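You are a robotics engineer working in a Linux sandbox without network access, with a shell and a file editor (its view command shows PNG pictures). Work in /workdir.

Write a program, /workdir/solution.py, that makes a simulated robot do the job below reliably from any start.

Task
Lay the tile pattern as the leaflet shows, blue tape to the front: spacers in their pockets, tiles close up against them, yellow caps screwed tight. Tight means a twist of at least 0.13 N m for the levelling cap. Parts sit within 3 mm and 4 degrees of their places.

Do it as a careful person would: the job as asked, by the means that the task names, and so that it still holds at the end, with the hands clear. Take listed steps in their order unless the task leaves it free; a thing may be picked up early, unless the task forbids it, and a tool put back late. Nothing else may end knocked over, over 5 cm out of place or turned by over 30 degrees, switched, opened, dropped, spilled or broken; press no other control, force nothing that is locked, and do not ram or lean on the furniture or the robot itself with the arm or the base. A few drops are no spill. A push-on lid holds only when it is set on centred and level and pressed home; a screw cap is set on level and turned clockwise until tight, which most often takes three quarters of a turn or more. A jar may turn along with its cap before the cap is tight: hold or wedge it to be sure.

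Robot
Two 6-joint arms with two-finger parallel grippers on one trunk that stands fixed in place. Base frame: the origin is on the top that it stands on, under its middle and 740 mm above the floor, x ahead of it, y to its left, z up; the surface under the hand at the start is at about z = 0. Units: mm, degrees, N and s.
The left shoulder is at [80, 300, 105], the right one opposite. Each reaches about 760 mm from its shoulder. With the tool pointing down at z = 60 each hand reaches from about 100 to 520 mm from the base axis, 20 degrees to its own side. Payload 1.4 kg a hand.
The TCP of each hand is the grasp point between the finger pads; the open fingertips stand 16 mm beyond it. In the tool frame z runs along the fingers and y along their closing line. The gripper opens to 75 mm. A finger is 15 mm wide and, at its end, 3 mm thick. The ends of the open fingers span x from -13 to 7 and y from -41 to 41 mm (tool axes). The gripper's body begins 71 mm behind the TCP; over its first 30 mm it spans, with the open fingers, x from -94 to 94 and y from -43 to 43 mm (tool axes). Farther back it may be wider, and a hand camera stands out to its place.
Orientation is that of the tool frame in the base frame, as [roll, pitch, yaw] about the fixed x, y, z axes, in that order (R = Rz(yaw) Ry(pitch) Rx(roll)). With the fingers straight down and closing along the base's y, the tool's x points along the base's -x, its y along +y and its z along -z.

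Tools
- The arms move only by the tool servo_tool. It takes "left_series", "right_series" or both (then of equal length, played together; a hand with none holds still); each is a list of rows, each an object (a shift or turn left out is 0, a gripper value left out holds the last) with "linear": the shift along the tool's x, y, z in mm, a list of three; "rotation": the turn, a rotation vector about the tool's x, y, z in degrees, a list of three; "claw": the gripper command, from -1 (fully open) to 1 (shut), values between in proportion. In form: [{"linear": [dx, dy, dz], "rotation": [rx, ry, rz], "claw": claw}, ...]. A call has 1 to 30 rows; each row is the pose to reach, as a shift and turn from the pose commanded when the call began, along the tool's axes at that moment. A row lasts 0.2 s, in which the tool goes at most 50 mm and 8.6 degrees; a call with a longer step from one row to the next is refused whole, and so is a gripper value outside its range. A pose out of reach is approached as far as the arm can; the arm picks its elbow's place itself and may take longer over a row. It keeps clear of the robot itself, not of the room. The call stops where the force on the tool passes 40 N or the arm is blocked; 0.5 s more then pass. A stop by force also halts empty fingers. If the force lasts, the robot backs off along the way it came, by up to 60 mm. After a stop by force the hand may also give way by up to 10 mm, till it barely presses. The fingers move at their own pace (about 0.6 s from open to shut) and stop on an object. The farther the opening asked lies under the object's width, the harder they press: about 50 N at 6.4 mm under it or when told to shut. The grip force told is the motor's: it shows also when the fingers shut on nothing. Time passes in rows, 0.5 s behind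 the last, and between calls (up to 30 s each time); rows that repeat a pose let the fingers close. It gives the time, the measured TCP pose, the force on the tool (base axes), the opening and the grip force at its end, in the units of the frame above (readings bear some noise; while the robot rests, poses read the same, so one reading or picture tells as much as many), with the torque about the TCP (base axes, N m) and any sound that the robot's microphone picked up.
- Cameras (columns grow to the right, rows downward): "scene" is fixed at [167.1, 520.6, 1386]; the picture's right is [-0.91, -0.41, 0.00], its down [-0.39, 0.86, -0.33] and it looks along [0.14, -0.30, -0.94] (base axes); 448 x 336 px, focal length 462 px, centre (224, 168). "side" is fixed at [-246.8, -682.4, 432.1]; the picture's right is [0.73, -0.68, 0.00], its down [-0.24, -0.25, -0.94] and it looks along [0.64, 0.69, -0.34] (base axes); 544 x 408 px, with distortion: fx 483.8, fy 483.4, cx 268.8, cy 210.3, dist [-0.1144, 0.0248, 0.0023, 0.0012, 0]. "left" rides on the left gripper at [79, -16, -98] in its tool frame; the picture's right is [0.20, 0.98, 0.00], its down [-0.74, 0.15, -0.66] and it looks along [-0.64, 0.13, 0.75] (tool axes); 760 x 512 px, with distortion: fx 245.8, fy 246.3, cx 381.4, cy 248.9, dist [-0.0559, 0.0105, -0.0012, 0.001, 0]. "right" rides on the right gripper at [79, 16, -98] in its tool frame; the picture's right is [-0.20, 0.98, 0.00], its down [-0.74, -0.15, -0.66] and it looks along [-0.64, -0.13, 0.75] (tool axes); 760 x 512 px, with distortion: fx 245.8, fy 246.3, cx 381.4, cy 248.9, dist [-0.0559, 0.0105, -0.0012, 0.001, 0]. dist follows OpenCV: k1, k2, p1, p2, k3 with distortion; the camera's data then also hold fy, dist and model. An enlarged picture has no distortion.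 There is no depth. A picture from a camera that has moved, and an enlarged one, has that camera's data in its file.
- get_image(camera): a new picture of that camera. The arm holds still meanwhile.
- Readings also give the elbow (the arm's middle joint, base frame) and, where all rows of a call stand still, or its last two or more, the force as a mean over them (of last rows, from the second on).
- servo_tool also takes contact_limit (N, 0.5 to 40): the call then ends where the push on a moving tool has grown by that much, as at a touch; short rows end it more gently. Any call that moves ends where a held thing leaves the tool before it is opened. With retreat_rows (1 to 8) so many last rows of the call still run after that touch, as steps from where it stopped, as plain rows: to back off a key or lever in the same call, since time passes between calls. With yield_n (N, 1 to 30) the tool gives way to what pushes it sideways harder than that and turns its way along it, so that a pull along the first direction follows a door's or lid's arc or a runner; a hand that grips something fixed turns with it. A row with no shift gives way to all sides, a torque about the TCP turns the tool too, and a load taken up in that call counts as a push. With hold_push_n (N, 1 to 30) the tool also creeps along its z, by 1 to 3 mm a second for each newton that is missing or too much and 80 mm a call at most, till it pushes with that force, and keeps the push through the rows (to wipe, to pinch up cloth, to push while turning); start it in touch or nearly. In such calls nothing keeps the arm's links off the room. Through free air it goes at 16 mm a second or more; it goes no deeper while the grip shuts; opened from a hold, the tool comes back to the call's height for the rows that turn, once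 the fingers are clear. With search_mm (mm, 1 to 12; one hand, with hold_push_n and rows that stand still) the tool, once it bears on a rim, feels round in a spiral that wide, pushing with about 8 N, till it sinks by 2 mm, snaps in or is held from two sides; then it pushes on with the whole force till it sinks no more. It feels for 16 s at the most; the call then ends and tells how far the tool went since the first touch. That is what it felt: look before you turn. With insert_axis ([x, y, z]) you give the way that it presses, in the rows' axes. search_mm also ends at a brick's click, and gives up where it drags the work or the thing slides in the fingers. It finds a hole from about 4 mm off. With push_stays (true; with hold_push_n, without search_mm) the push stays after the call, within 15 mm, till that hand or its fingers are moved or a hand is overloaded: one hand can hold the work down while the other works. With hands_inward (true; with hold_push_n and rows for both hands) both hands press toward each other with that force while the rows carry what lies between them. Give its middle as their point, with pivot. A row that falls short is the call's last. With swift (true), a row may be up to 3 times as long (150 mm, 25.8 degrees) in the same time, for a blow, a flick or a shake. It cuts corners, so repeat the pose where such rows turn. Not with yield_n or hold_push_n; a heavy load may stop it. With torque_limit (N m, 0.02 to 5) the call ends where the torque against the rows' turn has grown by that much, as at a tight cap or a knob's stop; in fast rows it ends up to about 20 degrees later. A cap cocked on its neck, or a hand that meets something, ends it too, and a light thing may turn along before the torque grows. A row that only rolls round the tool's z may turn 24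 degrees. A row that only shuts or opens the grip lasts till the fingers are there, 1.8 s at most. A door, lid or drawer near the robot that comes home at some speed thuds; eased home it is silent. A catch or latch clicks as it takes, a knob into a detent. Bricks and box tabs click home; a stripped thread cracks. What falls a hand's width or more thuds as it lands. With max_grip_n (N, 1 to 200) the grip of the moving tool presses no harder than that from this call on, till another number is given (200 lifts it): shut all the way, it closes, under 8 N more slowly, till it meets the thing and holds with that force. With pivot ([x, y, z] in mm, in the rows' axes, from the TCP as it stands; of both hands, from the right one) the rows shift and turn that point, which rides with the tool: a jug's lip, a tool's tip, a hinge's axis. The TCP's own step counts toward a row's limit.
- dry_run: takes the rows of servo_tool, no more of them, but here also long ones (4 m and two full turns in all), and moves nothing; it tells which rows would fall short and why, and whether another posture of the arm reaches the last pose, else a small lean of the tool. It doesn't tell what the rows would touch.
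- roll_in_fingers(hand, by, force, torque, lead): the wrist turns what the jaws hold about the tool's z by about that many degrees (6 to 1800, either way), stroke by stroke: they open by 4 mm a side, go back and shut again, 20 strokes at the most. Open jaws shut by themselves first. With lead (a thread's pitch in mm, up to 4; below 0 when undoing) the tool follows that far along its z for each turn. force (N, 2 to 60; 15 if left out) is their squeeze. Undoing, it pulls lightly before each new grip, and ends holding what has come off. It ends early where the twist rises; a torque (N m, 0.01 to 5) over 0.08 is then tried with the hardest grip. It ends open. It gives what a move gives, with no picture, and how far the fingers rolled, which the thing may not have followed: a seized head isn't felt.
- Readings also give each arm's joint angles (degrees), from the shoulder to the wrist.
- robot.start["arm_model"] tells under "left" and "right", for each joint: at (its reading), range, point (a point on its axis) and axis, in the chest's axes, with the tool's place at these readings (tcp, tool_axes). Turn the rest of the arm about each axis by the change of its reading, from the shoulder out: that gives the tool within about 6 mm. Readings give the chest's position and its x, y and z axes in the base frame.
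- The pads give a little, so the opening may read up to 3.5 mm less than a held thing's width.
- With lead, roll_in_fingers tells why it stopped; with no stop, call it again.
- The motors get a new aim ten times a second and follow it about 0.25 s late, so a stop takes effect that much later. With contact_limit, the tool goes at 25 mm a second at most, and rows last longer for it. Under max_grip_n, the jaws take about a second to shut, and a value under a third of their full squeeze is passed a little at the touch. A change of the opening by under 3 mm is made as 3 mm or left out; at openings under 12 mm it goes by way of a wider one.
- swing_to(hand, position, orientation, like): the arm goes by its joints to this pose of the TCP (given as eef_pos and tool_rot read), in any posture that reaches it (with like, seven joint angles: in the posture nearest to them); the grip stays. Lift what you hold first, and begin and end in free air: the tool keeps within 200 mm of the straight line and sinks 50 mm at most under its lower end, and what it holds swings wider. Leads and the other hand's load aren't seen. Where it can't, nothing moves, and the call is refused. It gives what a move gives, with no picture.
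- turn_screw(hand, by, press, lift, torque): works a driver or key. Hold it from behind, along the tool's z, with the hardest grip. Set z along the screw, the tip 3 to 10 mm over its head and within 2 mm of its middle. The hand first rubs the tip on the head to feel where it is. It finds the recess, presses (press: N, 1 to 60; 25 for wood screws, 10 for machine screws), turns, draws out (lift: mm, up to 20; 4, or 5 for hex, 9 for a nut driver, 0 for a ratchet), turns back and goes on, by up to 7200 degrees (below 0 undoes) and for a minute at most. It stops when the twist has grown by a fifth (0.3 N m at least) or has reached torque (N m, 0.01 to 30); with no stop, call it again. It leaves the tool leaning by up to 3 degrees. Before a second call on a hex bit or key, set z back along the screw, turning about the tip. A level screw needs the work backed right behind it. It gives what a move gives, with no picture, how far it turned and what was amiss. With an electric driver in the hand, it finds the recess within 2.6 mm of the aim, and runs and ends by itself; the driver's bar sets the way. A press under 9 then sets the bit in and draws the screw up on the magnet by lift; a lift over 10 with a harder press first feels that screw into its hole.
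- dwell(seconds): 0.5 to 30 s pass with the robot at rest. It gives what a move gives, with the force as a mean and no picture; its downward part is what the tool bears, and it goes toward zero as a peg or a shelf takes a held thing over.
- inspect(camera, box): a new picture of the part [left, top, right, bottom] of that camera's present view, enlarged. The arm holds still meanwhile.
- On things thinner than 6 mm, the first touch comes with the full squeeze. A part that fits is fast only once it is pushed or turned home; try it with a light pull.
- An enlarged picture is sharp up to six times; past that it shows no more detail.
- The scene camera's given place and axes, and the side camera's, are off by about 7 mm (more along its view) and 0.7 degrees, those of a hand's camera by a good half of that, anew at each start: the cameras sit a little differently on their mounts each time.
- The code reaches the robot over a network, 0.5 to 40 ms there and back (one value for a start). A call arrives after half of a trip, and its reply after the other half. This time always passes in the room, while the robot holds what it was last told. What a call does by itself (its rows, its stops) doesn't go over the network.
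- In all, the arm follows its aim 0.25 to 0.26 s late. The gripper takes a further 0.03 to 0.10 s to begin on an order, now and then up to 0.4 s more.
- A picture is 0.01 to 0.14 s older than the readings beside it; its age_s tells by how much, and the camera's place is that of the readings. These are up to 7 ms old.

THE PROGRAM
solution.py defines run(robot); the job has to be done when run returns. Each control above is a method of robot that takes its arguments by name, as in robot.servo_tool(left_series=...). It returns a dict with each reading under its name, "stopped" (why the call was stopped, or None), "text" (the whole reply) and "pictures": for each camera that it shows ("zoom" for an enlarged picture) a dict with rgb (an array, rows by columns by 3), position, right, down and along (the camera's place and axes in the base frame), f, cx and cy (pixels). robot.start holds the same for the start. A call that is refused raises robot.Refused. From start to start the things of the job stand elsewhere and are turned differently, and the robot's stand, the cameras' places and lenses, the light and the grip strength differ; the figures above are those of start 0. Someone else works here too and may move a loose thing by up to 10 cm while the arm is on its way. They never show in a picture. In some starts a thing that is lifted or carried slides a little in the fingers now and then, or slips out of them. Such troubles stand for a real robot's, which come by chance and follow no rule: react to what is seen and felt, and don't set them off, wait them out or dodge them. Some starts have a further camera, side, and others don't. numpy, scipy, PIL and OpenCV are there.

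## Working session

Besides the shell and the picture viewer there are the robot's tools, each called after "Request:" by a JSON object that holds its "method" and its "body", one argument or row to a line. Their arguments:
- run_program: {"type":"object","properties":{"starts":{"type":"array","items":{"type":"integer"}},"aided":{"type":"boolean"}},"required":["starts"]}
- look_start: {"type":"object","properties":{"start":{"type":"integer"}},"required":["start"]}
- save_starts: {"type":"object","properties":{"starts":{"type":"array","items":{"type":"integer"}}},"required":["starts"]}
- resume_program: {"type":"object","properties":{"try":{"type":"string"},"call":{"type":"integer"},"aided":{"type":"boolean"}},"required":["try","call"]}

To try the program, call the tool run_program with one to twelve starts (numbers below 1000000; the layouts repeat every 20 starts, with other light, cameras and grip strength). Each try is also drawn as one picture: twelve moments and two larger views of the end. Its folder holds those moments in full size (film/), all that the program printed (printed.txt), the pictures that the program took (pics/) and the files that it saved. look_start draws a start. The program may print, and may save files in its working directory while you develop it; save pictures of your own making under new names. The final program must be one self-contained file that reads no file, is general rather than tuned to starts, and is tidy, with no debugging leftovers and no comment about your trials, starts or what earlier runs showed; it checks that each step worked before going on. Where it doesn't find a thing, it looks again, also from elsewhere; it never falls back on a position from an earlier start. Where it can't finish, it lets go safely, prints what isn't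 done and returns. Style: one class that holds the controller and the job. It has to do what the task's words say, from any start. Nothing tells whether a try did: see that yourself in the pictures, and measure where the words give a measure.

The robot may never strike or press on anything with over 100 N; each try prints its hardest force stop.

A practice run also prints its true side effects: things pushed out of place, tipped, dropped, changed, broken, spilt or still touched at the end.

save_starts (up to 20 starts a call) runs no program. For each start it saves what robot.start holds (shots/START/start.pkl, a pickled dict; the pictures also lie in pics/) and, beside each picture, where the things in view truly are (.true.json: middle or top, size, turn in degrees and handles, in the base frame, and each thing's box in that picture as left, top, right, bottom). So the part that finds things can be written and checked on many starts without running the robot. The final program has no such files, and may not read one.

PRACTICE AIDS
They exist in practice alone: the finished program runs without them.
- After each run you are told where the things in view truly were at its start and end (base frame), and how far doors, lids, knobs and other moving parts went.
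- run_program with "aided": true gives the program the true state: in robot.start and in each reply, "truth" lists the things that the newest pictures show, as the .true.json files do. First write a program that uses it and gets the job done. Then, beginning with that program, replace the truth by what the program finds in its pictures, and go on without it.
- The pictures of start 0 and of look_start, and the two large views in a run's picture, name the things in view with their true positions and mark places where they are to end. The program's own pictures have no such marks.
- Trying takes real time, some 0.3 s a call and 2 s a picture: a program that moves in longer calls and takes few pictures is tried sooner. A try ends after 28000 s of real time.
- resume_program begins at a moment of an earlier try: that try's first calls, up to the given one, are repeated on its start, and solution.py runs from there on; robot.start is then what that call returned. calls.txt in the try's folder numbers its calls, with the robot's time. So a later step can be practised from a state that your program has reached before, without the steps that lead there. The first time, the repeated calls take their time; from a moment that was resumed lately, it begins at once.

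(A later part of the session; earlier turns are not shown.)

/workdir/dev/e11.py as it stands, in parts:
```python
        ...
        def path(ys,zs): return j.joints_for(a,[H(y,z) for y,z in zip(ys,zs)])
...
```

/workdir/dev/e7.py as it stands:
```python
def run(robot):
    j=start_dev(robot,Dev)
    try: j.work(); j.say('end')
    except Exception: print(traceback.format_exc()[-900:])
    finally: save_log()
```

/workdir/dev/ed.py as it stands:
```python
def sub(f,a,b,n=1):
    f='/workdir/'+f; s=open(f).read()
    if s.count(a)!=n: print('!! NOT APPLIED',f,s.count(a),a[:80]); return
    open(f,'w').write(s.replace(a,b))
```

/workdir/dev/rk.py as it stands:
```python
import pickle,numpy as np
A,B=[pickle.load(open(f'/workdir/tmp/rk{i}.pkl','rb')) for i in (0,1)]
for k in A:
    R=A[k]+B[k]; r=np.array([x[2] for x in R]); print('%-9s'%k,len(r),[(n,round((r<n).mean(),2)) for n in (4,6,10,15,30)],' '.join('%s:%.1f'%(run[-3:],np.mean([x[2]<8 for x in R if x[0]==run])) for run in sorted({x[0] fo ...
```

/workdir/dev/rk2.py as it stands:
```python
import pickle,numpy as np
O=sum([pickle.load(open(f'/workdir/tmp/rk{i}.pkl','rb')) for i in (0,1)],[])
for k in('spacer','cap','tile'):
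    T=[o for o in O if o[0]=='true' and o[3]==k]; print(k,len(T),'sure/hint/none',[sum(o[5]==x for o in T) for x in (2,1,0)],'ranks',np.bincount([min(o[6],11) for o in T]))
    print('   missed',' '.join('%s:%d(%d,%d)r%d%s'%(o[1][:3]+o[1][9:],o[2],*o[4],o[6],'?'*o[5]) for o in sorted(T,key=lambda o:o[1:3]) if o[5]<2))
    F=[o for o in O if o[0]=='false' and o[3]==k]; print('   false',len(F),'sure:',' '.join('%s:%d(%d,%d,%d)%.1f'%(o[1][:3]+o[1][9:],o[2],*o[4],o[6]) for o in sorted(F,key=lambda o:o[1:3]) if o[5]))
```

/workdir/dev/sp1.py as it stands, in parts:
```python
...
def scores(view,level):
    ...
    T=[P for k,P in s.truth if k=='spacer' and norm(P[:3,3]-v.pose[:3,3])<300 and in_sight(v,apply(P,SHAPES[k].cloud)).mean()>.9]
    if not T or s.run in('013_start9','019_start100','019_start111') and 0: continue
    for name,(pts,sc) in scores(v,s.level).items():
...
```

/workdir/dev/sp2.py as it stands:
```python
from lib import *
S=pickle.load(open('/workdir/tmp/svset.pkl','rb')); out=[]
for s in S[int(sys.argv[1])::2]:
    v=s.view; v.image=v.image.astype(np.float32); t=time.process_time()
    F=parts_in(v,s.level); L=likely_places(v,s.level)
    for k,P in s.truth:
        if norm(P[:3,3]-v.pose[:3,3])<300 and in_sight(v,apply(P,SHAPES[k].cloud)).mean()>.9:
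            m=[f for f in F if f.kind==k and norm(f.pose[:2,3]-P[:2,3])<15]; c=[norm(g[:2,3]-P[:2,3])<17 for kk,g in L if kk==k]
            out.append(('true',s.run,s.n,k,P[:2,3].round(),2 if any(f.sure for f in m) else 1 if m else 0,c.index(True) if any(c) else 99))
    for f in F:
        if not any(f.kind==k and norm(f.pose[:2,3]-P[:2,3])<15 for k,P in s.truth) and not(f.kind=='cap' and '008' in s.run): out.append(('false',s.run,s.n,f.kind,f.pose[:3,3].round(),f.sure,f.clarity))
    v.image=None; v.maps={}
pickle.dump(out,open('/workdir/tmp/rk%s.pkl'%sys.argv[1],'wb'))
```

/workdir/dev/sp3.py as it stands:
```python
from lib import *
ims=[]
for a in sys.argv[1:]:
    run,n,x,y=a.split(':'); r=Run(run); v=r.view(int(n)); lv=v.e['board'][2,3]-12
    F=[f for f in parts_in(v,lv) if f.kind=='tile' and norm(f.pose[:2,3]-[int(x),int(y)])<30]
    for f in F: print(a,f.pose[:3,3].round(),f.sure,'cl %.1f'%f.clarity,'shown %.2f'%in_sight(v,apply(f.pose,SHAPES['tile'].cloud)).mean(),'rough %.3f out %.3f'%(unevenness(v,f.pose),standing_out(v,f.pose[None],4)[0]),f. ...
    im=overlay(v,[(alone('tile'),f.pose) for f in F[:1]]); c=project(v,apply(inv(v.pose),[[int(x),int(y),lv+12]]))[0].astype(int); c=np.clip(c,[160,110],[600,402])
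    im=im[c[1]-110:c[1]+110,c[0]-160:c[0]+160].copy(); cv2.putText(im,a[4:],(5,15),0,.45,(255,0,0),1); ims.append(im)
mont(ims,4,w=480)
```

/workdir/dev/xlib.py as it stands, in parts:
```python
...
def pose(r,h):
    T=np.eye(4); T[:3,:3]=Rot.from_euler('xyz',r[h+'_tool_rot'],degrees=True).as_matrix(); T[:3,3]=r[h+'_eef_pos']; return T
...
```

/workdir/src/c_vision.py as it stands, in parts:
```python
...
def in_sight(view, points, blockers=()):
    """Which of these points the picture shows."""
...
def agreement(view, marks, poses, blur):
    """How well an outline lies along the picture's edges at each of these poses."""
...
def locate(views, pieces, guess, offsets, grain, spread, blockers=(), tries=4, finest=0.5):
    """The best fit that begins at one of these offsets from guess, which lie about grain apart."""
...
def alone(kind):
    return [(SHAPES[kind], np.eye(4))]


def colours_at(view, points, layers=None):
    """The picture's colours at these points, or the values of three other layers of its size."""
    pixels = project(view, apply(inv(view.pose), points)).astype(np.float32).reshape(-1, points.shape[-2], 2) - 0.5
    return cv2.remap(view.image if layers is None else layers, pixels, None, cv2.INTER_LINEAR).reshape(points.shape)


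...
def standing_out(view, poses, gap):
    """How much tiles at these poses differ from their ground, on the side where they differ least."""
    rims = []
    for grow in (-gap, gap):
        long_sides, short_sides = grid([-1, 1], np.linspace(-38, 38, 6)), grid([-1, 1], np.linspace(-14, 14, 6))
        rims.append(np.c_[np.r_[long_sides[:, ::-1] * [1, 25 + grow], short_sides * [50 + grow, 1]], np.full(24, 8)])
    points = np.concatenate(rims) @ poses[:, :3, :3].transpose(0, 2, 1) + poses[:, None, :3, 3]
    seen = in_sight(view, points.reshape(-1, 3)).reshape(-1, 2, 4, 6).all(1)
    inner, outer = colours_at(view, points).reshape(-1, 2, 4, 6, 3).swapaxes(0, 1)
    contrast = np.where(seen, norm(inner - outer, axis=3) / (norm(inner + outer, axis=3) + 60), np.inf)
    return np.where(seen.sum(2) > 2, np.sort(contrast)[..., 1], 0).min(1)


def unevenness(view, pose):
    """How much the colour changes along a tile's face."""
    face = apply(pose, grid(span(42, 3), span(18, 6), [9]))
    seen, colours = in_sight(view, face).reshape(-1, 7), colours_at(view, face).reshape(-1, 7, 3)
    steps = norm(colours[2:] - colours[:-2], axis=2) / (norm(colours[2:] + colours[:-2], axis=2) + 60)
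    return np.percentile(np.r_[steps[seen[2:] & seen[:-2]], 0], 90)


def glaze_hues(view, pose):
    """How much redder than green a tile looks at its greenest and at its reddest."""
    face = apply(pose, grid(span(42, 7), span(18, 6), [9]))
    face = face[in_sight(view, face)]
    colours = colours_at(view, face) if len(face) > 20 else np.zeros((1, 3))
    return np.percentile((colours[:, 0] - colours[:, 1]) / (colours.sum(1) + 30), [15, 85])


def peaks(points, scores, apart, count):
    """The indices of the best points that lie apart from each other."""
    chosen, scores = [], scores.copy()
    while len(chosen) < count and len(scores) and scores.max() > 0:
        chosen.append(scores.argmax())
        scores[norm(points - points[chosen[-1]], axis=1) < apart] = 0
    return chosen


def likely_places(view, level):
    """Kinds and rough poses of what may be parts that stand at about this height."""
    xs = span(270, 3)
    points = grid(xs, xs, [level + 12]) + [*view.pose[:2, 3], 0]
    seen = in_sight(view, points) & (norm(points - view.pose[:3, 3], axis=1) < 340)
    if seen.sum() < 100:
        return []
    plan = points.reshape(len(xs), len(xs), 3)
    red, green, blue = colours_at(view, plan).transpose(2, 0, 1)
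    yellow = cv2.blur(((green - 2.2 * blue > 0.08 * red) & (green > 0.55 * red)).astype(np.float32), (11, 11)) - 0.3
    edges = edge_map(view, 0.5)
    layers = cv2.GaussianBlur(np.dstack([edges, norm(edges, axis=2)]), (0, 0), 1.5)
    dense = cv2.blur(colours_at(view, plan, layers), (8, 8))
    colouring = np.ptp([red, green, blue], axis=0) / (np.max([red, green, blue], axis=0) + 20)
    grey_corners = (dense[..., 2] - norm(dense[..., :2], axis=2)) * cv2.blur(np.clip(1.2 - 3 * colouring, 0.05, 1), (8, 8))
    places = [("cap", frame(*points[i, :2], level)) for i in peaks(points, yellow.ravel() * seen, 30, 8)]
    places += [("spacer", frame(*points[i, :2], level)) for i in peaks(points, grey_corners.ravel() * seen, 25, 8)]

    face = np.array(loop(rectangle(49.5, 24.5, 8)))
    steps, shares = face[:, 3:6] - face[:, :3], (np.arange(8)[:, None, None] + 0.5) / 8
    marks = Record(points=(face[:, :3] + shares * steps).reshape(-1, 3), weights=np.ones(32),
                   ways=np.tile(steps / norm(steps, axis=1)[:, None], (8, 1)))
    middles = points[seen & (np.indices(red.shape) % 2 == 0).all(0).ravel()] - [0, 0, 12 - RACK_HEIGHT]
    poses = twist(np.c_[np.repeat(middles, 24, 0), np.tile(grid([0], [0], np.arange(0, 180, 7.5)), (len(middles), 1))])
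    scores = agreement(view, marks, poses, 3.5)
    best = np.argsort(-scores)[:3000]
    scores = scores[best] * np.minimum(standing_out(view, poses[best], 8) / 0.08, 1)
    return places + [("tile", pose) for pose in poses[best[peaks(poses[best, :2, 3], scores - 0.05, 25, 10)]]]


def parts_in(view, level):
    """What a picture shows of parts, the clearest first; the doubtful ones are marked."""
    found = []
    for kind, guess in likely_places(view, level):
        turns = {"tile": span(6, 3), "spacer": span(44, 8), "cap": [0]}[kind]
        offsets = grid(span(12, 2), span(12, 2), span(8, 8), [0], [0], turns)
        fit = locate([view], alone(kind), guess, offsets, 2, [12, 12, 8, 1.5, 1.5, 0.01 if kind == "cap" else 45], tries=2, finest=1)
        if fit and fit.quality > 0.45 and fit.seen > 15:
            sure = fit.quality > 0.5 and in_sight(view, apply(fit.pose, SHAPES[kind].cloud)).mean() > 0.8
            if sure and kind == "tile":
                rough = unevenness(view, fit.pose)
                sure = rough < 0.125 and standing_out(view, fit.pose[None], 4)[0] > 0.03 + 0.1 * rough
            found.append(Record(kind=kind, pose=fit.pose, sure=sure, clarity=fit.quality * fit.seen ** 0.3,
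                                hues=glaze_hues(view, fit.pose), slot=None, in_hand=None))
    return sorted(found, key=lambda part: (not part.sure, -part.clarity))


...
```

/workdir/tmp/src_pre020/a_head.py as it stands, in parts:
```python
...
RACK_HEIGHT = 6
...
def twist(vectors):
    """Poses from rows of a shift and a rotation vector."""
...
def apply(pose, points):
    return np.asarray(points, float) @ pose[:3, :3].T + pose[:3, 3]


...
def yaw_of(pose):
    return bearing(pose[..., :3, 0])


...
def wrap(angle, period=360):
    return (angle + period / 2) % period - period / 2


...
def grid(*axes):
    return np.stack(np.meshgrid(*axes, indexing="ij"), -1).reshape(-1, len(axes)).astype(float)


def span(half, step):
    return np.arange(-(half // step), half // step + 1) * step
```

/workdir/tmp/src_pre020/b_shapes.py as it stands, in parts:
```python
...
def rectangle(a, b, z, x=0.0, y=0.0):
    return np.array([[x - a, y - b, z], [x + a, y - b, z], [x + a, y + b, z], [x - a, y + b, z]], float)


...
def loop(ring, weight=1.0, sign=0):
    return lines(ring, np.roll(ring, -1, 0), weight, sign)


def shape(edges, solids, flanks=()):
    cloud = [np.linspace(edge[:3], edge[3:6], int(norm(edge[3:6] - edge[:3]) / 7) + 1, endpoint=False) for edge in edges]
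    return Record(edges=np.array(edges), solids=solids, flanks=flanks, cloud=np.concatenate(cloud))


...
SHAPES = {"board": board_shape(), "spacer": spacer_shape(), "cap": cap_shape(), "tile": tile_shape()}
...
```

View /workdir/tmp/a.png

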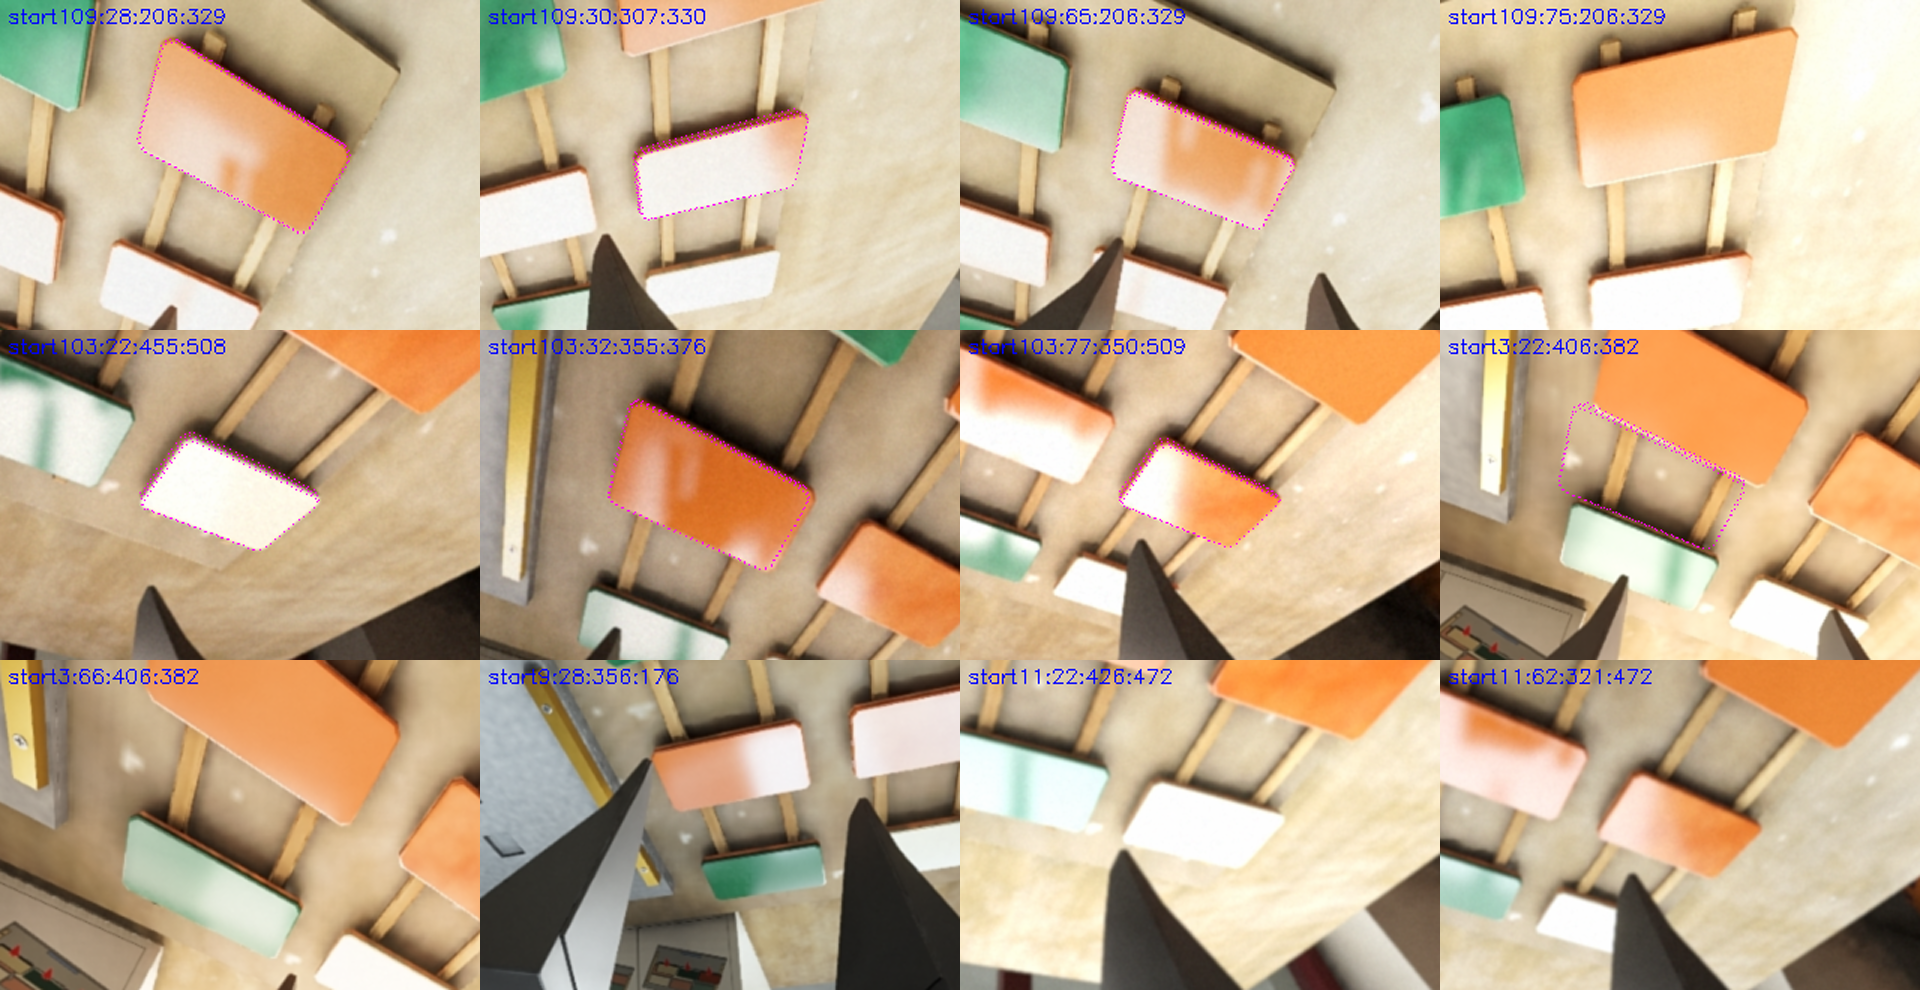

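```bash
cd /workdir; cat > dev/sp4.py <<'E'
from lib import *
S=pickle.load(open('/workdir/tmp/svset.pkl','rb')); out=[]
for i,s in list(enumerate(S))[int(sys.argv[1])::2]:
    v=s.view; v.image=v.image.astype(np.float32)
    for kind,guess in likely_places(v,s.level):
        if kind!='tile': continue
        offsets = grid(span(12, 2), span(12, 2), span(8, 8), [0], [0], span(6,3))
        fit = locate([v], alone(kind), guess, offsets, 2, [12, 12, 8, 1.5, 1.5, 45], tries=2, finest=1)
        if fit and fit.quality>.33 and fit.seen>15: out.append((i,fit))
    v.image=None; v.maps={}
pickle.dump(out,open('/workdir/tmp/tf%s.pkl'%sys.argv[1],'wb'))
E
export OMP_NUM_THREADS=1; time (python3 dev/sp4.py 0 & python3 dev/sp4.py 1; wait)
cat > dev/sp5.py <<'E'
from lib import *
S=pickle.load(open('/workdir/tmp/svset.pkl','rb')); O=sorted(sum([pickle.load(open(f'/workdir/tmp/tf{i}.pkl','rb')) for i in (0,1)],[]),key=lambda o:o[0])
def sides(view,pose,gap):
    rims=[]
    for grow in (-gap, gap):
        long_sides, short_sides = grid([-1, 1], np.linspace(-38, 38, 6)), grid([-1, 1], np.linspace(-14, 14, 6))
        rims.append(np.c_[np.r_[long_sides[:, ::-1] * [1, 25 + grow], short_sides * [50 + grow, 1]], np.full(24, 8)])
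    points=apply(pose,np.concatenate(rims)); inner,outer=colours_at(view,points).reshape(2,4,6,3)
    return norm(inner - outer, axis=2) / (norm(inner + outer, axis=2) + 60)
R=[]; last=None
bad={'013_start3':[(406,382),(406,521)],'013_start9':[]}
for i,f in O:
    s=S[i]; v=s.view
    if last is not v:
        if last: last.image=None; last.maps={}
        v.image=v.image.astype(np.float32); last=v
    shown=in_sight(v,apply(f.pose,SHAPES['tile'].cloud)).mean()
    if shown<.8: continue
    T=[P for k,P in s.truth if k=='tile' and not any(norm(P[:2,3]-b)<12 for b in bad.get(s.run,[]))]
    P=min(T,key=lambda P:norm(P[:2,3]-f.pose[:2,3])); d=norm(P[:2,3]-f.pose[:2,3]); dy=abs(wrap(yaw_of(P)-yaw_of(f.pose),180))
    c=sides(v,f.pose,4); face=apply(f.pose,grid(span(42,3),span(18,6),[9])); col=colours_at(v,face).reshape(-1,7,3)
    # bars across the face: a bright or dark line along y
    prof=col.mean(1); st=norm(prof[2:]-prof[:-2],axis=1)/(norm(prof[2:]+prof[:-2],axis=1)+60)
    bar=norm(2*prof[2:-2]-prof[:-4]-prof[4:],axis=1)/(norm(2*prof[2:-2],axis=1)+60)
    R.append(Record(i=i,run=s.run,n=s.n,pose=f.pose,ok=d<12 and dy<6,d=d,q=f.quality,seen=f.seen,out=standing_out(v,f.pose[None],4)[0],med=np.median(c),minmed=np.median(c,1).min(),mean=c.mean(),p25=np.percentile(c,25),rough=unevenness(v,f.pose),bar=np.sort(bar)[-4:].mean(),z=f.pose[2,3]-s.level-6,dist=norm(f.pose[:3,3]-v.pose[:3,3])))
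pickle.dump(R,open('/workdir/tmp/tfeat.pkl','wb'))
G=[r for r in R if r.ok]; B=[r for r in R if not r.ok]; print(len(G),len(B))
for k in 'q out med minmed mean p25 rough bar z'.split(): print(k,np.percentile([getattr(r,k) for r in G],[0,2,10,50,90,98,100]).round(3).tolist(),np.percentile([getattr(r,k) for r in B],[0,2,10,50,90,98,100]).round(3).tolist())
E
python3 dev/sp5.py
```

```text
405 568
q [0.361, 0.456, 0.529, 0.629, 0.731, 0.762, 0.882] [0.33, 0.335, 0.346, 0.409, 0.493, 0.539, 0.57]
out [0.0, 0.0, 0.048, 0.108, 0.219, 0.263, 0.324] [0.0, 0.0, 0.003, 0.014, 0.05, 0.114, 0.186]
med [0.077, 0.097, 0.122, 0.19, 0.314, 0.364, 0.629] [0.015, 0.051, 0.07, 0.136, 0.288, 0.414, 0.505]
minmed [0.002, 0.04, 0.068, 0.131, 0.245, 0.286, 0.334] [0.001, 0.006, 0.01, 0.035, 0.102, 0.173, 0.247]
mean [0.13, 0.168, 0.197, 0.258, 0.376, 0.414, 0.568] [0.063, 0.094, 0.117, 0.189, 0.285, 0.345, 0.401]
p25 [0.005, 0.058, 0.081, 0.146, 0.258, 0.297, 0.336] [0.004, 0.01, 0.016, 0.046, 0.111, 0.175, 0.24]
rough [0.001, 0.002, 0.004, 0.015, 0.075, 0.119, 0.187] [0.007, 0.029, 0.074, 0.144, 0.217, 0.294, 0.447]
bar [0.001, 0.001, 0.003, 0.013, 0.105, 0.314, 0.685] [0.015, 0.028, 0.07, 0.247, 0.413, 0.664, 1.078]
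z [-10.327, -3.842, -1.664, 0.945, 3.468, 5.509, 11.852] [-20.008, -12.177, -4.7, 1.913, 9.578, 13.104, 15.574]
real	1m58.597s
user	3m48.900s
sys	0m3.927s
```

```bash
cd /workdir; cat > dev/sp6.py <<'E'
import pickle,numpy as np
from scipy.optimize import minimize
R=pickle.load(open('/workdir/tmp/tfeat.pkl','rb')); R=[r for r in R if r.ok or r.d>20 or 1]
y=np.array([r.ok for r in R]); g=lambda k:np.array([getattr(r,k) for r in R])
old=(g('q')>.5)&(g('rough')<.125)&(g('out')>.03+.1*g('rough')); print('old',(old&y).sum(),y.sum(),(old&~y).sum())
for name,F in dict(a=[g('q'),np.minimum(g('out'),.1),g('rough')],b=[g('q'),np.minimum(g('minmed'),.12),g('rough')],c=[g('q'),np.minimum(g('minmed'),.12),np.minimum(g('rough'),.15)],d=[g('q'),np.minimum(g('p25'),.14),g('rough')],e=[g('q'),np.minimum(g('minmed'),.12),g('rough'),abs(g('z'))],f=[g('q'),np.minimum(g('minmed'),.12),g('rough'),g('mean')]).items():
    X=np.c_[np.array(F).T,np.ones(len(y))]; sd=np.r_[X.std(0)[:-1],1]
    w=minimize(lambda w:np.logaddexp(0,-(2*y-1)*(X/sd@w)).sum()+.05*(w[:-1]**2).sum(),np.zeros(X.shape[1])).x/sd; w/=w[0]; s=X@w
    o=np.argsort(-np.where(y,-9,s))[:5]
    print(name,w.round(2),'top false',[(round(s[i],3),R[i].run[:3]+R[i].run[9:],R[i].n,int(R[i].d)) for i in o],'true below',[(t,int((s[y]<t).sum())) for t in (0,.03,.06,.09)])
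E
python3 dev/sp6.py | sed 's/np.float64//g'
```

```text
old 356 405 0
a [ 1.    2.89 -2.26 -0.47] top false [((0.062), '00811', 25, 52), ((0.047), '019100', 30, 17), ((0.038), '0087', 54, 54), ((0.017), '019103', 73, 186), ((-0.002), '019101', 32, 50)] true below [(0, 7), (0.03, 15), (0.06, 18), (0.09, 24)]
b [ 1.    1.78 -1.33 -0.54] top false [((0.018), '019109', 73, 27), ((0.017), '019100', 30, 17), ((0.009), '00811', 25, 52), ((0.006), '019109', 79, 51), ((0.006), '0087', 54, 54)] true below [(0, 9), (0.03, 15), (0.06, 19), (0.09, 28)]
c [ 1.    1.76 -1.49 -0.53] top false [((0.02), '019109', 73, 27), ((0.017), '019100', 30, 17), ((0.011), '00811', 25, 52), ((0.005), '019103', 68, 133), ((0.0), '019109', 79, 51)] true below [(0, 9), (0.03, 16), (0.06, 19), (0.09, 29)]
d [ 1.    1.82 -1.43 -0.56] top false [((0.045), '00811', 25, 52), ((0.018), '019100', 30, 17), ((0.014), '0087', 54, 54), ((0.005), '019103', 73, 186), ((-0.003), '019103', 68, 133)] true below [(0, 7), (0.03, 16), (0.06, 17), (0.09, 25)]
e [ 1.    1.8  -1.31 -0.   -0.53] top false [((0.022), '019100', 30, 17), ((0.019), '019109', 73, 27), ((0.003), '0087', 28, 27), ((0.002), '019103', 26, 24), ((-0.003), '019103', 68, 133)] true below [(0, 9), (0.03, 14), (0.06, 19), (0.09, 28)]
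f [ 1.    1.79 -1.33 -0.02 -0.54] top false [((0.018), '019109', 73, 27), ((0.018), '019100', 30, 17), ((0.008), '019109', 79, 51), ((0.007), '00811', 25, 52), ((0.006), '0087', 54, 54)] true below [(0, 9), (0.03, 15), (0.06, 19), (0.09, 29)]
```

```bash
cd /workdir; cat > tmp/e.py <<'E'
import sys; sys.path.insert(0,'dev')
from ed import sub
sub('src/c_vision.py','np.sort(contrast)[..., 1], 0).min(1)','np.sort(contrast)[..., 2], 0).min(1)')
sub('src/c_vision.py','''        if fit and fit.quality > 0.45 and fit.seen > 15:
            sure = fit.quality > 0.5 and in_sight(view, apply(fit.pose, SHAPES[kind].cloud)).mean() > 0.8
            if sure and kind == "tile":
                rough = unevenness(view, fit.pose)
                sure = rough < 0.125 and standing_out(view, fit.pose[None], 4)[0] > 0.03 + 0.1 * rough
            found.append(Record(kind=kind, pose=fit.pose, sure=sure, clarity=fit.quality * fit.seen ** 0.3,
                                hues=glaze_hues(view, fit.pose), slot=None, in_hand=None))
''','''        if not fit or fit.seen < 15:
            continue
        likeness = fit.quality
        if kind == "tile":
            likeness += 1.8 * min(standing_out(view, fit.pose[None], 4)[0], 0.12) - 1.35 * unevenness(view, fit.pose) - 0.07
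        if likeness > 0.42:
            sure = likeness > 0.5 and in_sight(view, apply(fit.pose, SHAPES[kind].cloud)).mean() > 0.8
            found.append(Record(kind=kind, pose=fit.pose, sure=sure, clarity=likeness * fit.seen ** 0.3,
                                hues=glaze_hues(view, fit.pose), slot=None, in_hand=None))
''')
sub('src/c_vision.py','scores - 0.05, 25, 10)]]]','scores - 0.05, 25, 12)]]]')
E
python3 tmp/e.py; export OMP_NUM_THREADS=1; time (python3 dev/sp2.py 0 & python3 dev/sp2.py 1; wait); python3 dev/rk2.py
```

```text
spacer 176 sure/hint/none [164, 1, 11] ranks [69 62 27  6  1  0  0  0  0  0  0 11]
   missed 0133:53(497,-231)r4? 0139:48(381,-434)r99 0139:50(381,-434)r99 0139:52(381,-434)r99 019100:56(330,-344)r99 019100:58(330,-344)r99 019100:60(330,-344)r99 019100:62(330,-344)r99 019111:56(311,-287)r99 019111:58(311,-287)r99 019111:60(311,-287)r99 019111:62(311,-287)r99
   false 39 sure: 
cap 133 sure/hint/none [133, 0, 0] ranks [52 50 27  4]
   missed 
   false 0 sure: 
tile 317 sure/hint/none [292, 12, 13] ranks [133  91  51  19   5   1   4   3   0   3   1   6]
   missed 00811:23(431,465)r3 0083:23(462,377)r2? 0085:26(263,294)r1? 0085:52(266,-216)r1? 0087:52(265,-215)r1? 01311:22(426,472)r2? 01311:28(218,343)r2? 01311:62(321,472)r1? 0133:22(406,521)r7 0133:22(406,382)r99 0133:24(406,521)r3 0133:66(406,521)r99 0133:66(406,382)r4 0133:70(406,382)r99 0139:22(356,176)r5 0139:28(356,176)r99 0139:28(253,183)r7 0139:57(356,176)r4 019100:62(477,-205)r1? 019101:26(367,320)r3? 019101:30(263,192)r2? 019103:26(350,509)r6 019103:32(355,376)r1? 019109:28(206,329)r99 019109:65(206,329)r4?
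   false 20 sure: 019109:71(498,111,23)2.0
real	4m2.099s
user	7m49.936s
sys	0m6.200s
```

```bash
cd /workdir; python3 dev/sp3.py 019_start109:71:498:111 019_start109:28:206:329 019_start103:26:350:509 019_start101:26:367:320 019_start101:30:263:192 008_start11:23:431:465 013_start9:28:253:183 013_start9:22:356:176
```

```text
019_start109:71:498:111 [498. 111.  24.] True cl 2.0 shown 0.91 rough 0.063 out 0.089 [0.01 0.02]
019_start101:26:367:320 [368. 323.  21.] False cl 2.3 shown 1.00 rough 0.093 out 0.087 [0.03 0.22]
019_start101:30:263:192 [263. 192.  22.] False cl 2.3 shown 1.00 rough 0.119 out 0.111 [-0.27 -0.05]
```

View /workdir/tmp/a.png

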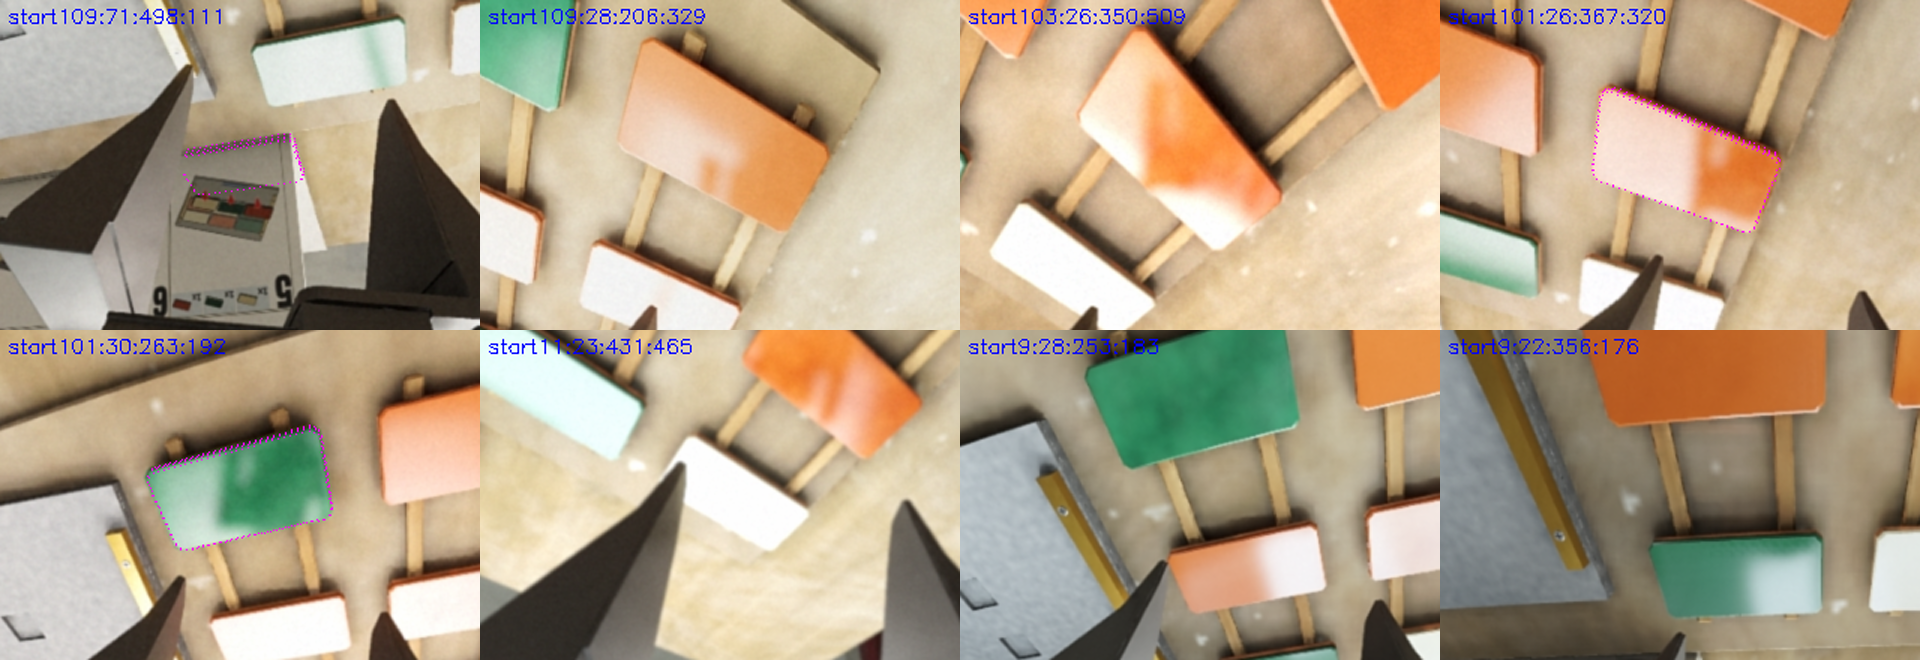

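```bash
cd /workdir; cat > dev/sp7.py <<'E'
from lib import *
S=pickle.load(open('/workdir/tmp/svset.pkl','rb'))
bad={'013_start3':[(406,382),(406,521)]}
ranks={}
for s in S[int(sys.argv[1])::2]:
    view=v=s.view; v.image=v.image.astype(np.float32); level=s.level
    T=[P for k,P in s.truth if k=='tile' and norm(P[:3,3]-v.pose[:3,3])<300 and in_sight(v,apply(P,SHAPES[k].cloud)).mean()>.9 and not any(norm(P[:2,3]-b)<12 for b in bad.get(s.run,[])) and s.run!='013_start9']
    if T:
        xs = span(270, 3); points = grid(xs, xs, [level + 12]) + [*view.pose[:2, 3], 0]
        seen = in_sight(view, points) & (norm(points - view.pose[:3, 3], axis=1) < 340)
        face = np.array(loop(rectangle(49.5, 24.5, 8)))
        steps, shares = face[:, 3:6] - face[:, :3], (np.arange(8)[:, None, None] + 0.5) / 8
        marks = Record(points=(face[:, :3] + shares * steps).reshape(-1, 3), weights=np.ones(32), ways=np.tile(steps / norm(steps, axis=1)[:, None], (8, 1)))
        middles = points[seen & (np.indices((len(xs),)*2) % 2 == 0).all(0).ravel()] - [0, 0, 12 - RACK_HEIGHT]
        poses = twist(np.c_[np.repeat(middles, 24, 0), np.tile(grid([0], [0], np.arange(0, 180, 7.5)), (len(middles), 1))])
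        sc = agreement(view, marks, poses, 3.5); best = np.argsort(-sc)[:3000]; a=sc[best]; P=poses[best]; o=standing_out(view,P,8)
        pts=grid(span(36,6),span(12,12),[9])@P[:,:3,:3].transpose(0,2,1)+P[:,None,:3,3]; col=colours_at(view,pts).reshape(len(P),13,3,3)
        st=norm(col[:,1:]-col[:,:-1],axis=3)/(norm(col[:,1:]+col[:,:-1],axis=3)+60); r=np.percentile(st.reshape(len(P),-1),75,axis=1)
        for name,x in {'now':a*np.minimum(o/.08,1),'floor':a*np.clip(o/.08,.5,1),'add':a+.8*np.minimum(o,.12),'addr':a+.8*np.minimum(o,.12)-1.0*r,'addr2':a+.8*np.minimum(o,.12)-2.0*r,'r':a-2*r}.items():
            pk=peaks(P[:,:2,3],x-x.min()+.01,25,30)
            for Q in T:
                d=[norm(P[i,:2,3]-Q[:2,3]) for i in pk]; ranks.setdefault(name,[]).append((s.run,s.n,next((i for i,x in enumerate(d) if x<16),99)))
    v.image=None; v.maps={}
pickle.dump(ranks,open('/workdir/tmp/rk%s.pkl'%sys.argv[1],'wb'))
E
export OMP_NUM_THREADS=1; time (python3 dev/sp7.py 0 & python3 dev/sp7.py 1; wait); python3 dev/rk.py | sed 's/np.float64//g' | cut -c1-90
```

```text
now       292 [(4, (0.95)), (6, (0.96)), (10, (0.99)), (15, (0.99)), (30, (0.99))] rt1:1.0
floor     292 [(4, (0.95)), (6, (0.96)), (10, (0.98)), (15, (0.99)), (30, (0.99))] rt1:1.0
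add       292 [(4, (0.91)), (6, (0.95)), (10, (0.99)), (15, (0.99)), (30, (1.0))] rt1:1.0 
addr      292 [(4, (0.92)), (6, (0.97)), (10, (0.99)), (15, (0.99)), (30, (1.0))] rt1:1.0 
addr2     292 [(4, (0.91)), (6, (0.95)), (10, (0.98)), (15, (0.99)), (30, (0.99))] rt1:1.0
r         292 [(4, (0.85)), (6, (0.9)), (10, (0.94)), (15, (0.96)), (30, (0.98))] rt1:0.9 
real	0m38.182s
user	1m12.606s
sys	0m2.343s
```

```bash
cd /workdir; cat > tmp/e.py <<'E'
import sys; sys.path.insert(0,'dev')
from ed import sub
sub('src/c_vision.py','''        likeness = fit.quality
        if kind == "tile":
            likeness += 1.8 * min(standing_out(view, fit.pose[None], 4)[0], 0.12) - 1.35 * unevenness(view, fit.pose) - 0.07
''','''        likeness = fit.quality + (tile_likeness(view, fit.pose) if kind == "tile" else 0)
''')
sub('src/c_vision.py','''def peaks(points''','''def tile_likeness(view, pose):
    """What speaks for a tile at this pose, or against it, apart from its edges."""
    greenest, reddest = glaze_hues(view, pose)
    vivid = greenest < -0.08 or reddest > 0.14
    return 1.8 * min(standing_out(view, pose[None], 4)[0], 0.12) - 1.35 * unevenness(view, pose) + (0.02 if vivid else -0.12)


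def peaks(points''')
sub('src/c_vision.py','scores = scores[best] * np.minimum(standing_out(view, poses[best], 8) / 0.08, 1)','scores = scores[best] + 0.8 * np.minimum(standing_out(view, poses[best], 8), 0.12)')
sub('src/c_vision.py','scores - 0.05, 25, 12)]]]','scores - 0.1, 25, 12)]]]')
E
python3 tmp/e.py; export OMP_NUM_THREADS=1; time (python3 dev/sp2.py 0 & python3 dev/sp2.py 1; wait); python3 dev/rk2.py | tail -3
```

```text
tile 317 sure/hint/none [299, 2, 16] ranks [129  89  46  19  10   4   7   1   1   2   1   8]
   missed 0081:47(370,-317)r1? 00811:23(431,465)r4 0085:26(263,294)r6 0087:28(371,295)r99 01311:22(426,472)r3 0133:22(406,521)r4 0133:22(406,382)r99 0133:24(406,521)r4 0133:66(406,521)r5 0133:66(406,382)r99 0133:70(406,382)r99 0139:22(356,176)r4 0139:28(356,176)r99 0139:28(253,183)r10 0139:57(356,176)r99 019100:62(477,-205)r1? 019109:26(307,330)r99 019109:65(206,329)r6
   false 29 sure: 0085:28(389,406,25)2.1 0087:26(268,326,23)2.3 0087:28(371,322,27)2.5 0133:70(460,411,23)2.4
real	4m6.127s
user	7m56.907s
sys	0m7.468s
```

```bash
cd /workdir; export OMP_NUM_THREADS=1; (python3 dev/sp4.py 0 & python3 dev/sp4.py 1; wait); sed -i 's/R.append(Record(i=i,/R.append(Record(i=i,hues=glaze_hues(v,f.pose),/' dev/sp5.py; python3 dev/sp5.py >/dev/null; cat > dev/sp6.py <<'E'
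import pickle,numpy as np,itertools
R=pickle.load(open('/workdir/tmp/tfeat.pkl','rb')); R=[r for r in R if r.run!='013_start9' and not(r.d<20 and not r.ok)]
y=np.array([r.ok for r in R]); g=lambda k:np.array([getattr(r,k) for r in R]); H=g('hues'); viv=(H[:,0]<-.08)|(H[:,1]>.14); print(y.sum(),(~y).sum())
res=[]
for a,cap,b,bv,c in itertools.product((1.4,1.8,2.4,3),(.06,.08,.12),(1,1.35,2,2.6),(0.3,.6,1,1.35),(0,.03,.06,.1)):
    s=g('q')+a*np.minimum(g('out'),cap)-np.where(viv,bv,b)*g('rough')+c*viv; top=np.sort(s[~y])[-3:]
    res.append((int((s[y]<top[-1]+.03).sum()),int((s[y]<top.mean()+.08).sum()),a,cap,b,bv,c,top.round(3).tolist()))
for r in sorted(res,key=lambda r:r[0]+r[1])[:12]: print(r)
E
python3 dev/sp6.py
```

```text
389 866
(23, 39, 1.8, 0.12, 2.6, 1.35, 0, [0.507, 0.531, 0.537])
(21, 42, 1.4, 0.12, 2, 1, 0, [0.516, 0.532, 0.541])
(25, 38, 1.8, 0.12, 2, 1, 0, [0.544, 0.544, 0.561])
(23, 41, 1.4, 0.12, 2.6, 1.35, 0, [0.492, 0.508, 0.528])
(23, 41, 1.8, 0.12, 2, 1.35, 0, [0.537, 0.544, 0.544])
(22, 44, 1.4, 0.12, 2, 1.35, 0.03, [0.516, 0.538, 0.541])
(21, 45, 1.4, 0.12, 2.6, 1, 0, [0.494, 0.528, 0.532])
(21, 48, 1.4, 0.12, 1.35, 0.6, 0, [0.549, 0.555, 0.56])
(26, 43, 1.4, 0.12, 2, 1.35, 0, [0.508, 0.516, 0.541])
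(24, 45, 1.4, 0.12, 2.6, 1.35, 0.03, [0.493, 0.528, 0.538])
(30, 40, 1.8, 0.12, 2, 1.35, 0.03, [0.544, 0.544, 0.567])
(30, 40, 1.8, 0.12, 2.6, 1, 0, [0.528, 0.531, 0.561])
```

```bash
cd /workdir; cat > tmp/e.py <<'E'
import sys; sys.path.insert(0,'dev')
from ed import sub
sub('src/c_vision.py','''    vivid = greenest < -0.08 or reddest > 0.14
    return 1.8 * min(standing_out(view, pose[None], 4)[0], 0.12) - 1.35 * unevenness(view, pose) + (0.02 if vivid else -0.12)
''','''    may_glare = greenest < -0.08 or reddest > 0.14
    return 1.5 * min(standing_out(view, pose[None], 4)[0], 0.12) - (1 if may_glare else 2) * unevenness(view, pose) - 0.075
''')
sub('src/c_vision.py','if likeness > 0.42:','if likeness > (0.38 if kind == "tile" else 0.45):')
E
python3 tmp/e.py; python3 dev/stat.py '019_*' | tail -30; cat dev/stat.py
```

```text
== 019_start100
  q board:boa 0.24/0.57 calib:boa 0.75/0.80 find_:oth 0.73/0.80 held:cap 0.68/0.83 held:spa 0.48/0.69 held:til 0.53/0.79 part:cap 0.72/0.77 part:spa 0.05/0.68 part:til 0.62/0.72 | cpu 143
  hues -0.30/-0.24 -0.30/-0.19 -0.30/-0.02 -0.00/0.02 0.01/0.04 0.01/0.04 0.02/0.32 0.02/0.32 0.20/0.31
  lower calls 1 1 1 3 1 1 1 1 1 1 1 1 1 1 1 1 1 1 1 1 1 1 1 1 | surveys 16 spins 34 relays 0
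  t s127 s136 s164 s194 s221 g255 r289 c326 g362 c413 r475 r550 c602 c624 g662 g685 g713 c745 c911 c1067 c1222
== 019_start101
  q board:boa 0.25/0.57 calib:boa 0.72/0.83 find_:oth 0.74/0.82 held:cap 0.80/0.82 held:spa 0.63/0.72 held:til 0.76/0.81 part:cap 0.71/0.79 part:spa 0.66/0.77 part:til 0.51/0.79 | cpu 138
  hues -0.28/-0.05 -0.29/-0.03 -0.29/-0.01 -0.00/0.02 -0.00/0.04 -0.00/0.04 -0.00/0.34 0.03/0.35 0.04/0.36
  lower calls 1 1 3 3 1 1 1 1 1 1 1 1 1 1 1 1 1 1 1 1 1 1 1 1 1 | surveys 13 spins 32 relays 1
  t s131 s152 s174 s200 g229 r253 c285 c318 g359 r425 r457 r483 c543 g585 c641 c784 c927 c1081
== 019_start103
  q board:boa 0.23/0.56 calib:boa 0.71/0.81 find_:oth 0.52/0.52 held:cap 0.78/0.79 held:spa 0.51/0.75 held:til 0.53/0.75 part:cap 0.69/0.75 part:spa 0.65/0.75 part:til 0.50/0.73 | cpu 230
  hues -0.29/-0.04 -0.29/-0.01 -0.28/0.00 -0.01/0.02 -0.01/0.02 -0.00/0.03 -0.00/0.35 -0.00/0.36 0.05/0.35
  lower calls 1 1 1 1 1 1 1 1 1 1 1 1 1 1 1 1 1 1 1 1 1 1 1 1 1 1 1 1 | surveys 67 spins 32 relays 4
  t s267 s293 s320 s350 s501 s526 g553 r586 c618 g650 c707 r764 r816 c855 g910 c951 c987 c1012 c1166 c1309 c1462
== 019_start109
  q board:boa 0.16/0.63 calib:boa 0.71/0.84 find_:oth 0.79/0.86 held:cap 0.77/0.79 held:spa 0.74/0.74 held:til 0.78/0.83 part:cap 0.76/0.80 part:spa 0.70/0.75 part:til 0.70/0.79 | cpu 170
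  hues -0.30/-0.06 -0.31/-0.05 -0.31/0.00 -0.00/0.00 -0.00/0.02 -0.00/0.02 -0.00/0.29 -0.00/0.33 0.07/0.29
  lower calls 1 3 1 1 1 1 1 1 1 1 1 1 1 1 1 1 1 1 1 1 1 1 1 1 1 | surveys 43 spins 32 relays 1
  t s238 s262 s290 s315 g340 c372 r403 r434 c462 g535 r581 r664 c705 g746 c786 c933 c1108 c1263
== 019_start111
  q board:boa 0.28/0.58 calib:boa 0.74/0.82 find_:oth 0.57/0.68 held:cap 0.78/0.79 held:spa 0.73/0.75 held:til 0.67/0.76 part:cap 0.73/0.80 part:spa 0.02/0.78 part:til 0.54/0.75 | cpu 138
  hues -0.30/-0.26 -0.30/-0.16 -0.30/-0.01 -0.00/0.03 0.00/0.02 0.00/0.02 0.02/0.33 0.01/0.34 0.18/0.31
  lower calls 1 1 1 1 1 1 1 1 1 1 1 1 1 1 1 1 1 1 1 1 1 1 1 1 | surveys 13 spins 32 relays 0
  t s129 s138 s164 s189 s216 g241 r274 c304 g337 c383 r433 r467 c501 g541 c583 c726 c880 c1036
import sys; sys.path.insert(0,'/workdir/dev')
from lib import *
import re,collections
for d in sorted(glob.glob('/workdir/runs/'+sys.argv[1])):
    r=Run(d); N=[e for e in r.log if e['kind']=='note']; print('==',d[-12:])
    Q=collections.defaultdict(list); cpu=collections.Counter()
    for e in r.fits:
        cpu[e['by']]+=e['cpu']
        if e['fit'] and e['by']!='parts_in' and not(e['by']=='sight_board' and e['grain']>2): Q[e['by'].replace('sight_','')[:5]+':'+e['pieces'][0][0][:3]].append(e['fit']['quality'])
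    print('  q',' '.join('%s %.2f/%.2f'%(k,min(v),np.median(v)) for k,v in sorted(Q.items())),'| cpu %d'%sum(cpu.values()))
    print('  hues',' '.join('%.2f/%.2f'%tuple(p.hues) for p in sorted(r.D['parts'],key=lambda p:sum(p.hues)) if p.kind=='tile'))
    print('  lower calls',' '.join(re.search(r'calls (\d+)',e['text'])[1] for e in N if ' lower' in e['text']),'| surveys',sum(e['text'].startswith('survey') for e in N),'spins',sum(' spin' in e['text'] for e in N),'relays',sum('RELAY' in e['text'] for e in N))
    print('  t',' '.join('%s%d'%(e['text'][6],e['t']) for e in N if e['text'].startswith('bring')))
```

```bash
cd /workdir; grep -h -B1 tighten runs/019_*/notes.txt | grep -v '^--' | sed 's/^\[[0-9]* [0-9]*s\]//; s/ at [-0-9.]* [-0-9.]* / z/; s/miss.*->/->/' | cut -c1-170
```

```text
   spin z0.2 -> 38 True T -0.03 w 23.2
   tighten z0.1 drag 0.00 turned 6 0.02 0.02 0.06 0.11 0.18 0.20
   spin z0.6 -> 13 True T 0.00 w 22.9
   tighten z0.8 drag 0.01 turned 15 0.00 -0.01 0.09 0.13 0.18 0.16 0.11 0.10 0.04 0.18 0.19 0.20
   spin z1.5 -> 85 True T -0.07 w 23.9
   tighten z0.8 drag 0.01 turned 8 -0.03 0.00 -0.01 0.04 0.07 0.14 0.19 0.25
   aim x1 0.4 1.8 -0.3 0.0 0.4 -0.1
   tighten z0.0 drag 0.01 turned 7 -0.02 0.04 0.04 0.05 0.06 0.18 0.24
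   spin z1.4 -> 96 True T -0.01 w 23.2
   tighten z0.7 drag 0.01 turned 6 0.04 0.02 0.09 0.10 0.17 0.24
   spin z0.7 -> 94 True T -0.03 w 22.8
   tighten z0.1 drag 0.00 turned 7 0.01 0.02 0.05 0.04 0.13 0.13 0.24
   spin z0.6 -> 107 True T 0.02 w 23.2
   tighten z-0.3 drag 0.01 turned 6 -0.01 0.00 0.02 0.07 0.14 0.30
   spin z0.3 -> 104 True T -0.01 w 22.8
   tighten z-0.1 drag 0.01 turned 19 -0.04 0.02 0.01 0.04 0.12 0.10 0.15 0.14 0.11 0.07 0.05 0.11 0.18 0.19 0.22
   spin z0.9 -> 122 True T 0.00 w 23.2
   tighten z0.2 drag 0.02 turned 6 -0.02 0.08 0.02 0.10 0.17 0.25
   spin z1.3 -> 107 True T 0.00 w 22.8
   tighten z0.8 drag 0.01 turned 7 0.01 0.04 0.03 0.06 0.15 0.19 0.24
   spin z-0.7 -> 111 True T -0.01 w 23.5
   tighten z-1.4 drag 0.01 turned 7 -0.02 0.02 0.02 0.02 0.11 0.15 0.30
   spin z0.4 -> 105 True T 0.03 w 23.2
   tighten z-0.2 drag 0.01 turned 4 0.01 0.07 0.10 0.22
   spin z0.1 -> 103 True T -0.03 w 23.0
   tighten z-0.2 drag 0.01 turned 13 0.00 0.04 0.00 0.04 0.04 0.04 0.13 0.14 0.19 0.22
   spin z0.5 -> 106 True T 0.00 w 23.0
   tighten z0.5 drag 0.02 turned 17 0.03 0.01 0.03 0.04 0.05 0.09 0.08 0.09 0.05 0.01 0.15 0.23
   spin z0.6 -> 101 True T 0.00 w 23.0
   tighten z-0.1 drag 0.01 turned 11 -0.03 -0.01 0.01 0.00 0.00 0.02 0.13 0.17 0.22
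   aim x1 -1.0 -1.3 -1.0 0.2 -0.1 0.0
   tighten z0.1 drag 0.02 turned 4 -0.03 0.05 0.08 0.20
   spin z0.9 -> 124 True T -0.01 w 22.8
   tighten z0.3 drag 0.02 turned 5 0.01 0.02 0.05 0.09 0.20
   aim x1 0.1 0.2 1.9 -0.0 -0.1 -0.4
   tighten z-1.0 drag 0.03 turned 8 0.00 0.02 0.00 0.00 0.11 0.17 0.19 0.27
   spin z0.4 -> 130 True T -0.03 w 24.1
   tighten z-0.0 drag 0.03 turned 6 0.05 0.03 0.02 0.06 0.18 0.22
   aim x4 -1.9 0.5 0.5 -0.2 -0.1 -0.0
   tighten z-0.5 drag 0.01 turned 8 -0.01 0.04 0.04 0.02 0.09 0.13 0.18 0.21
```

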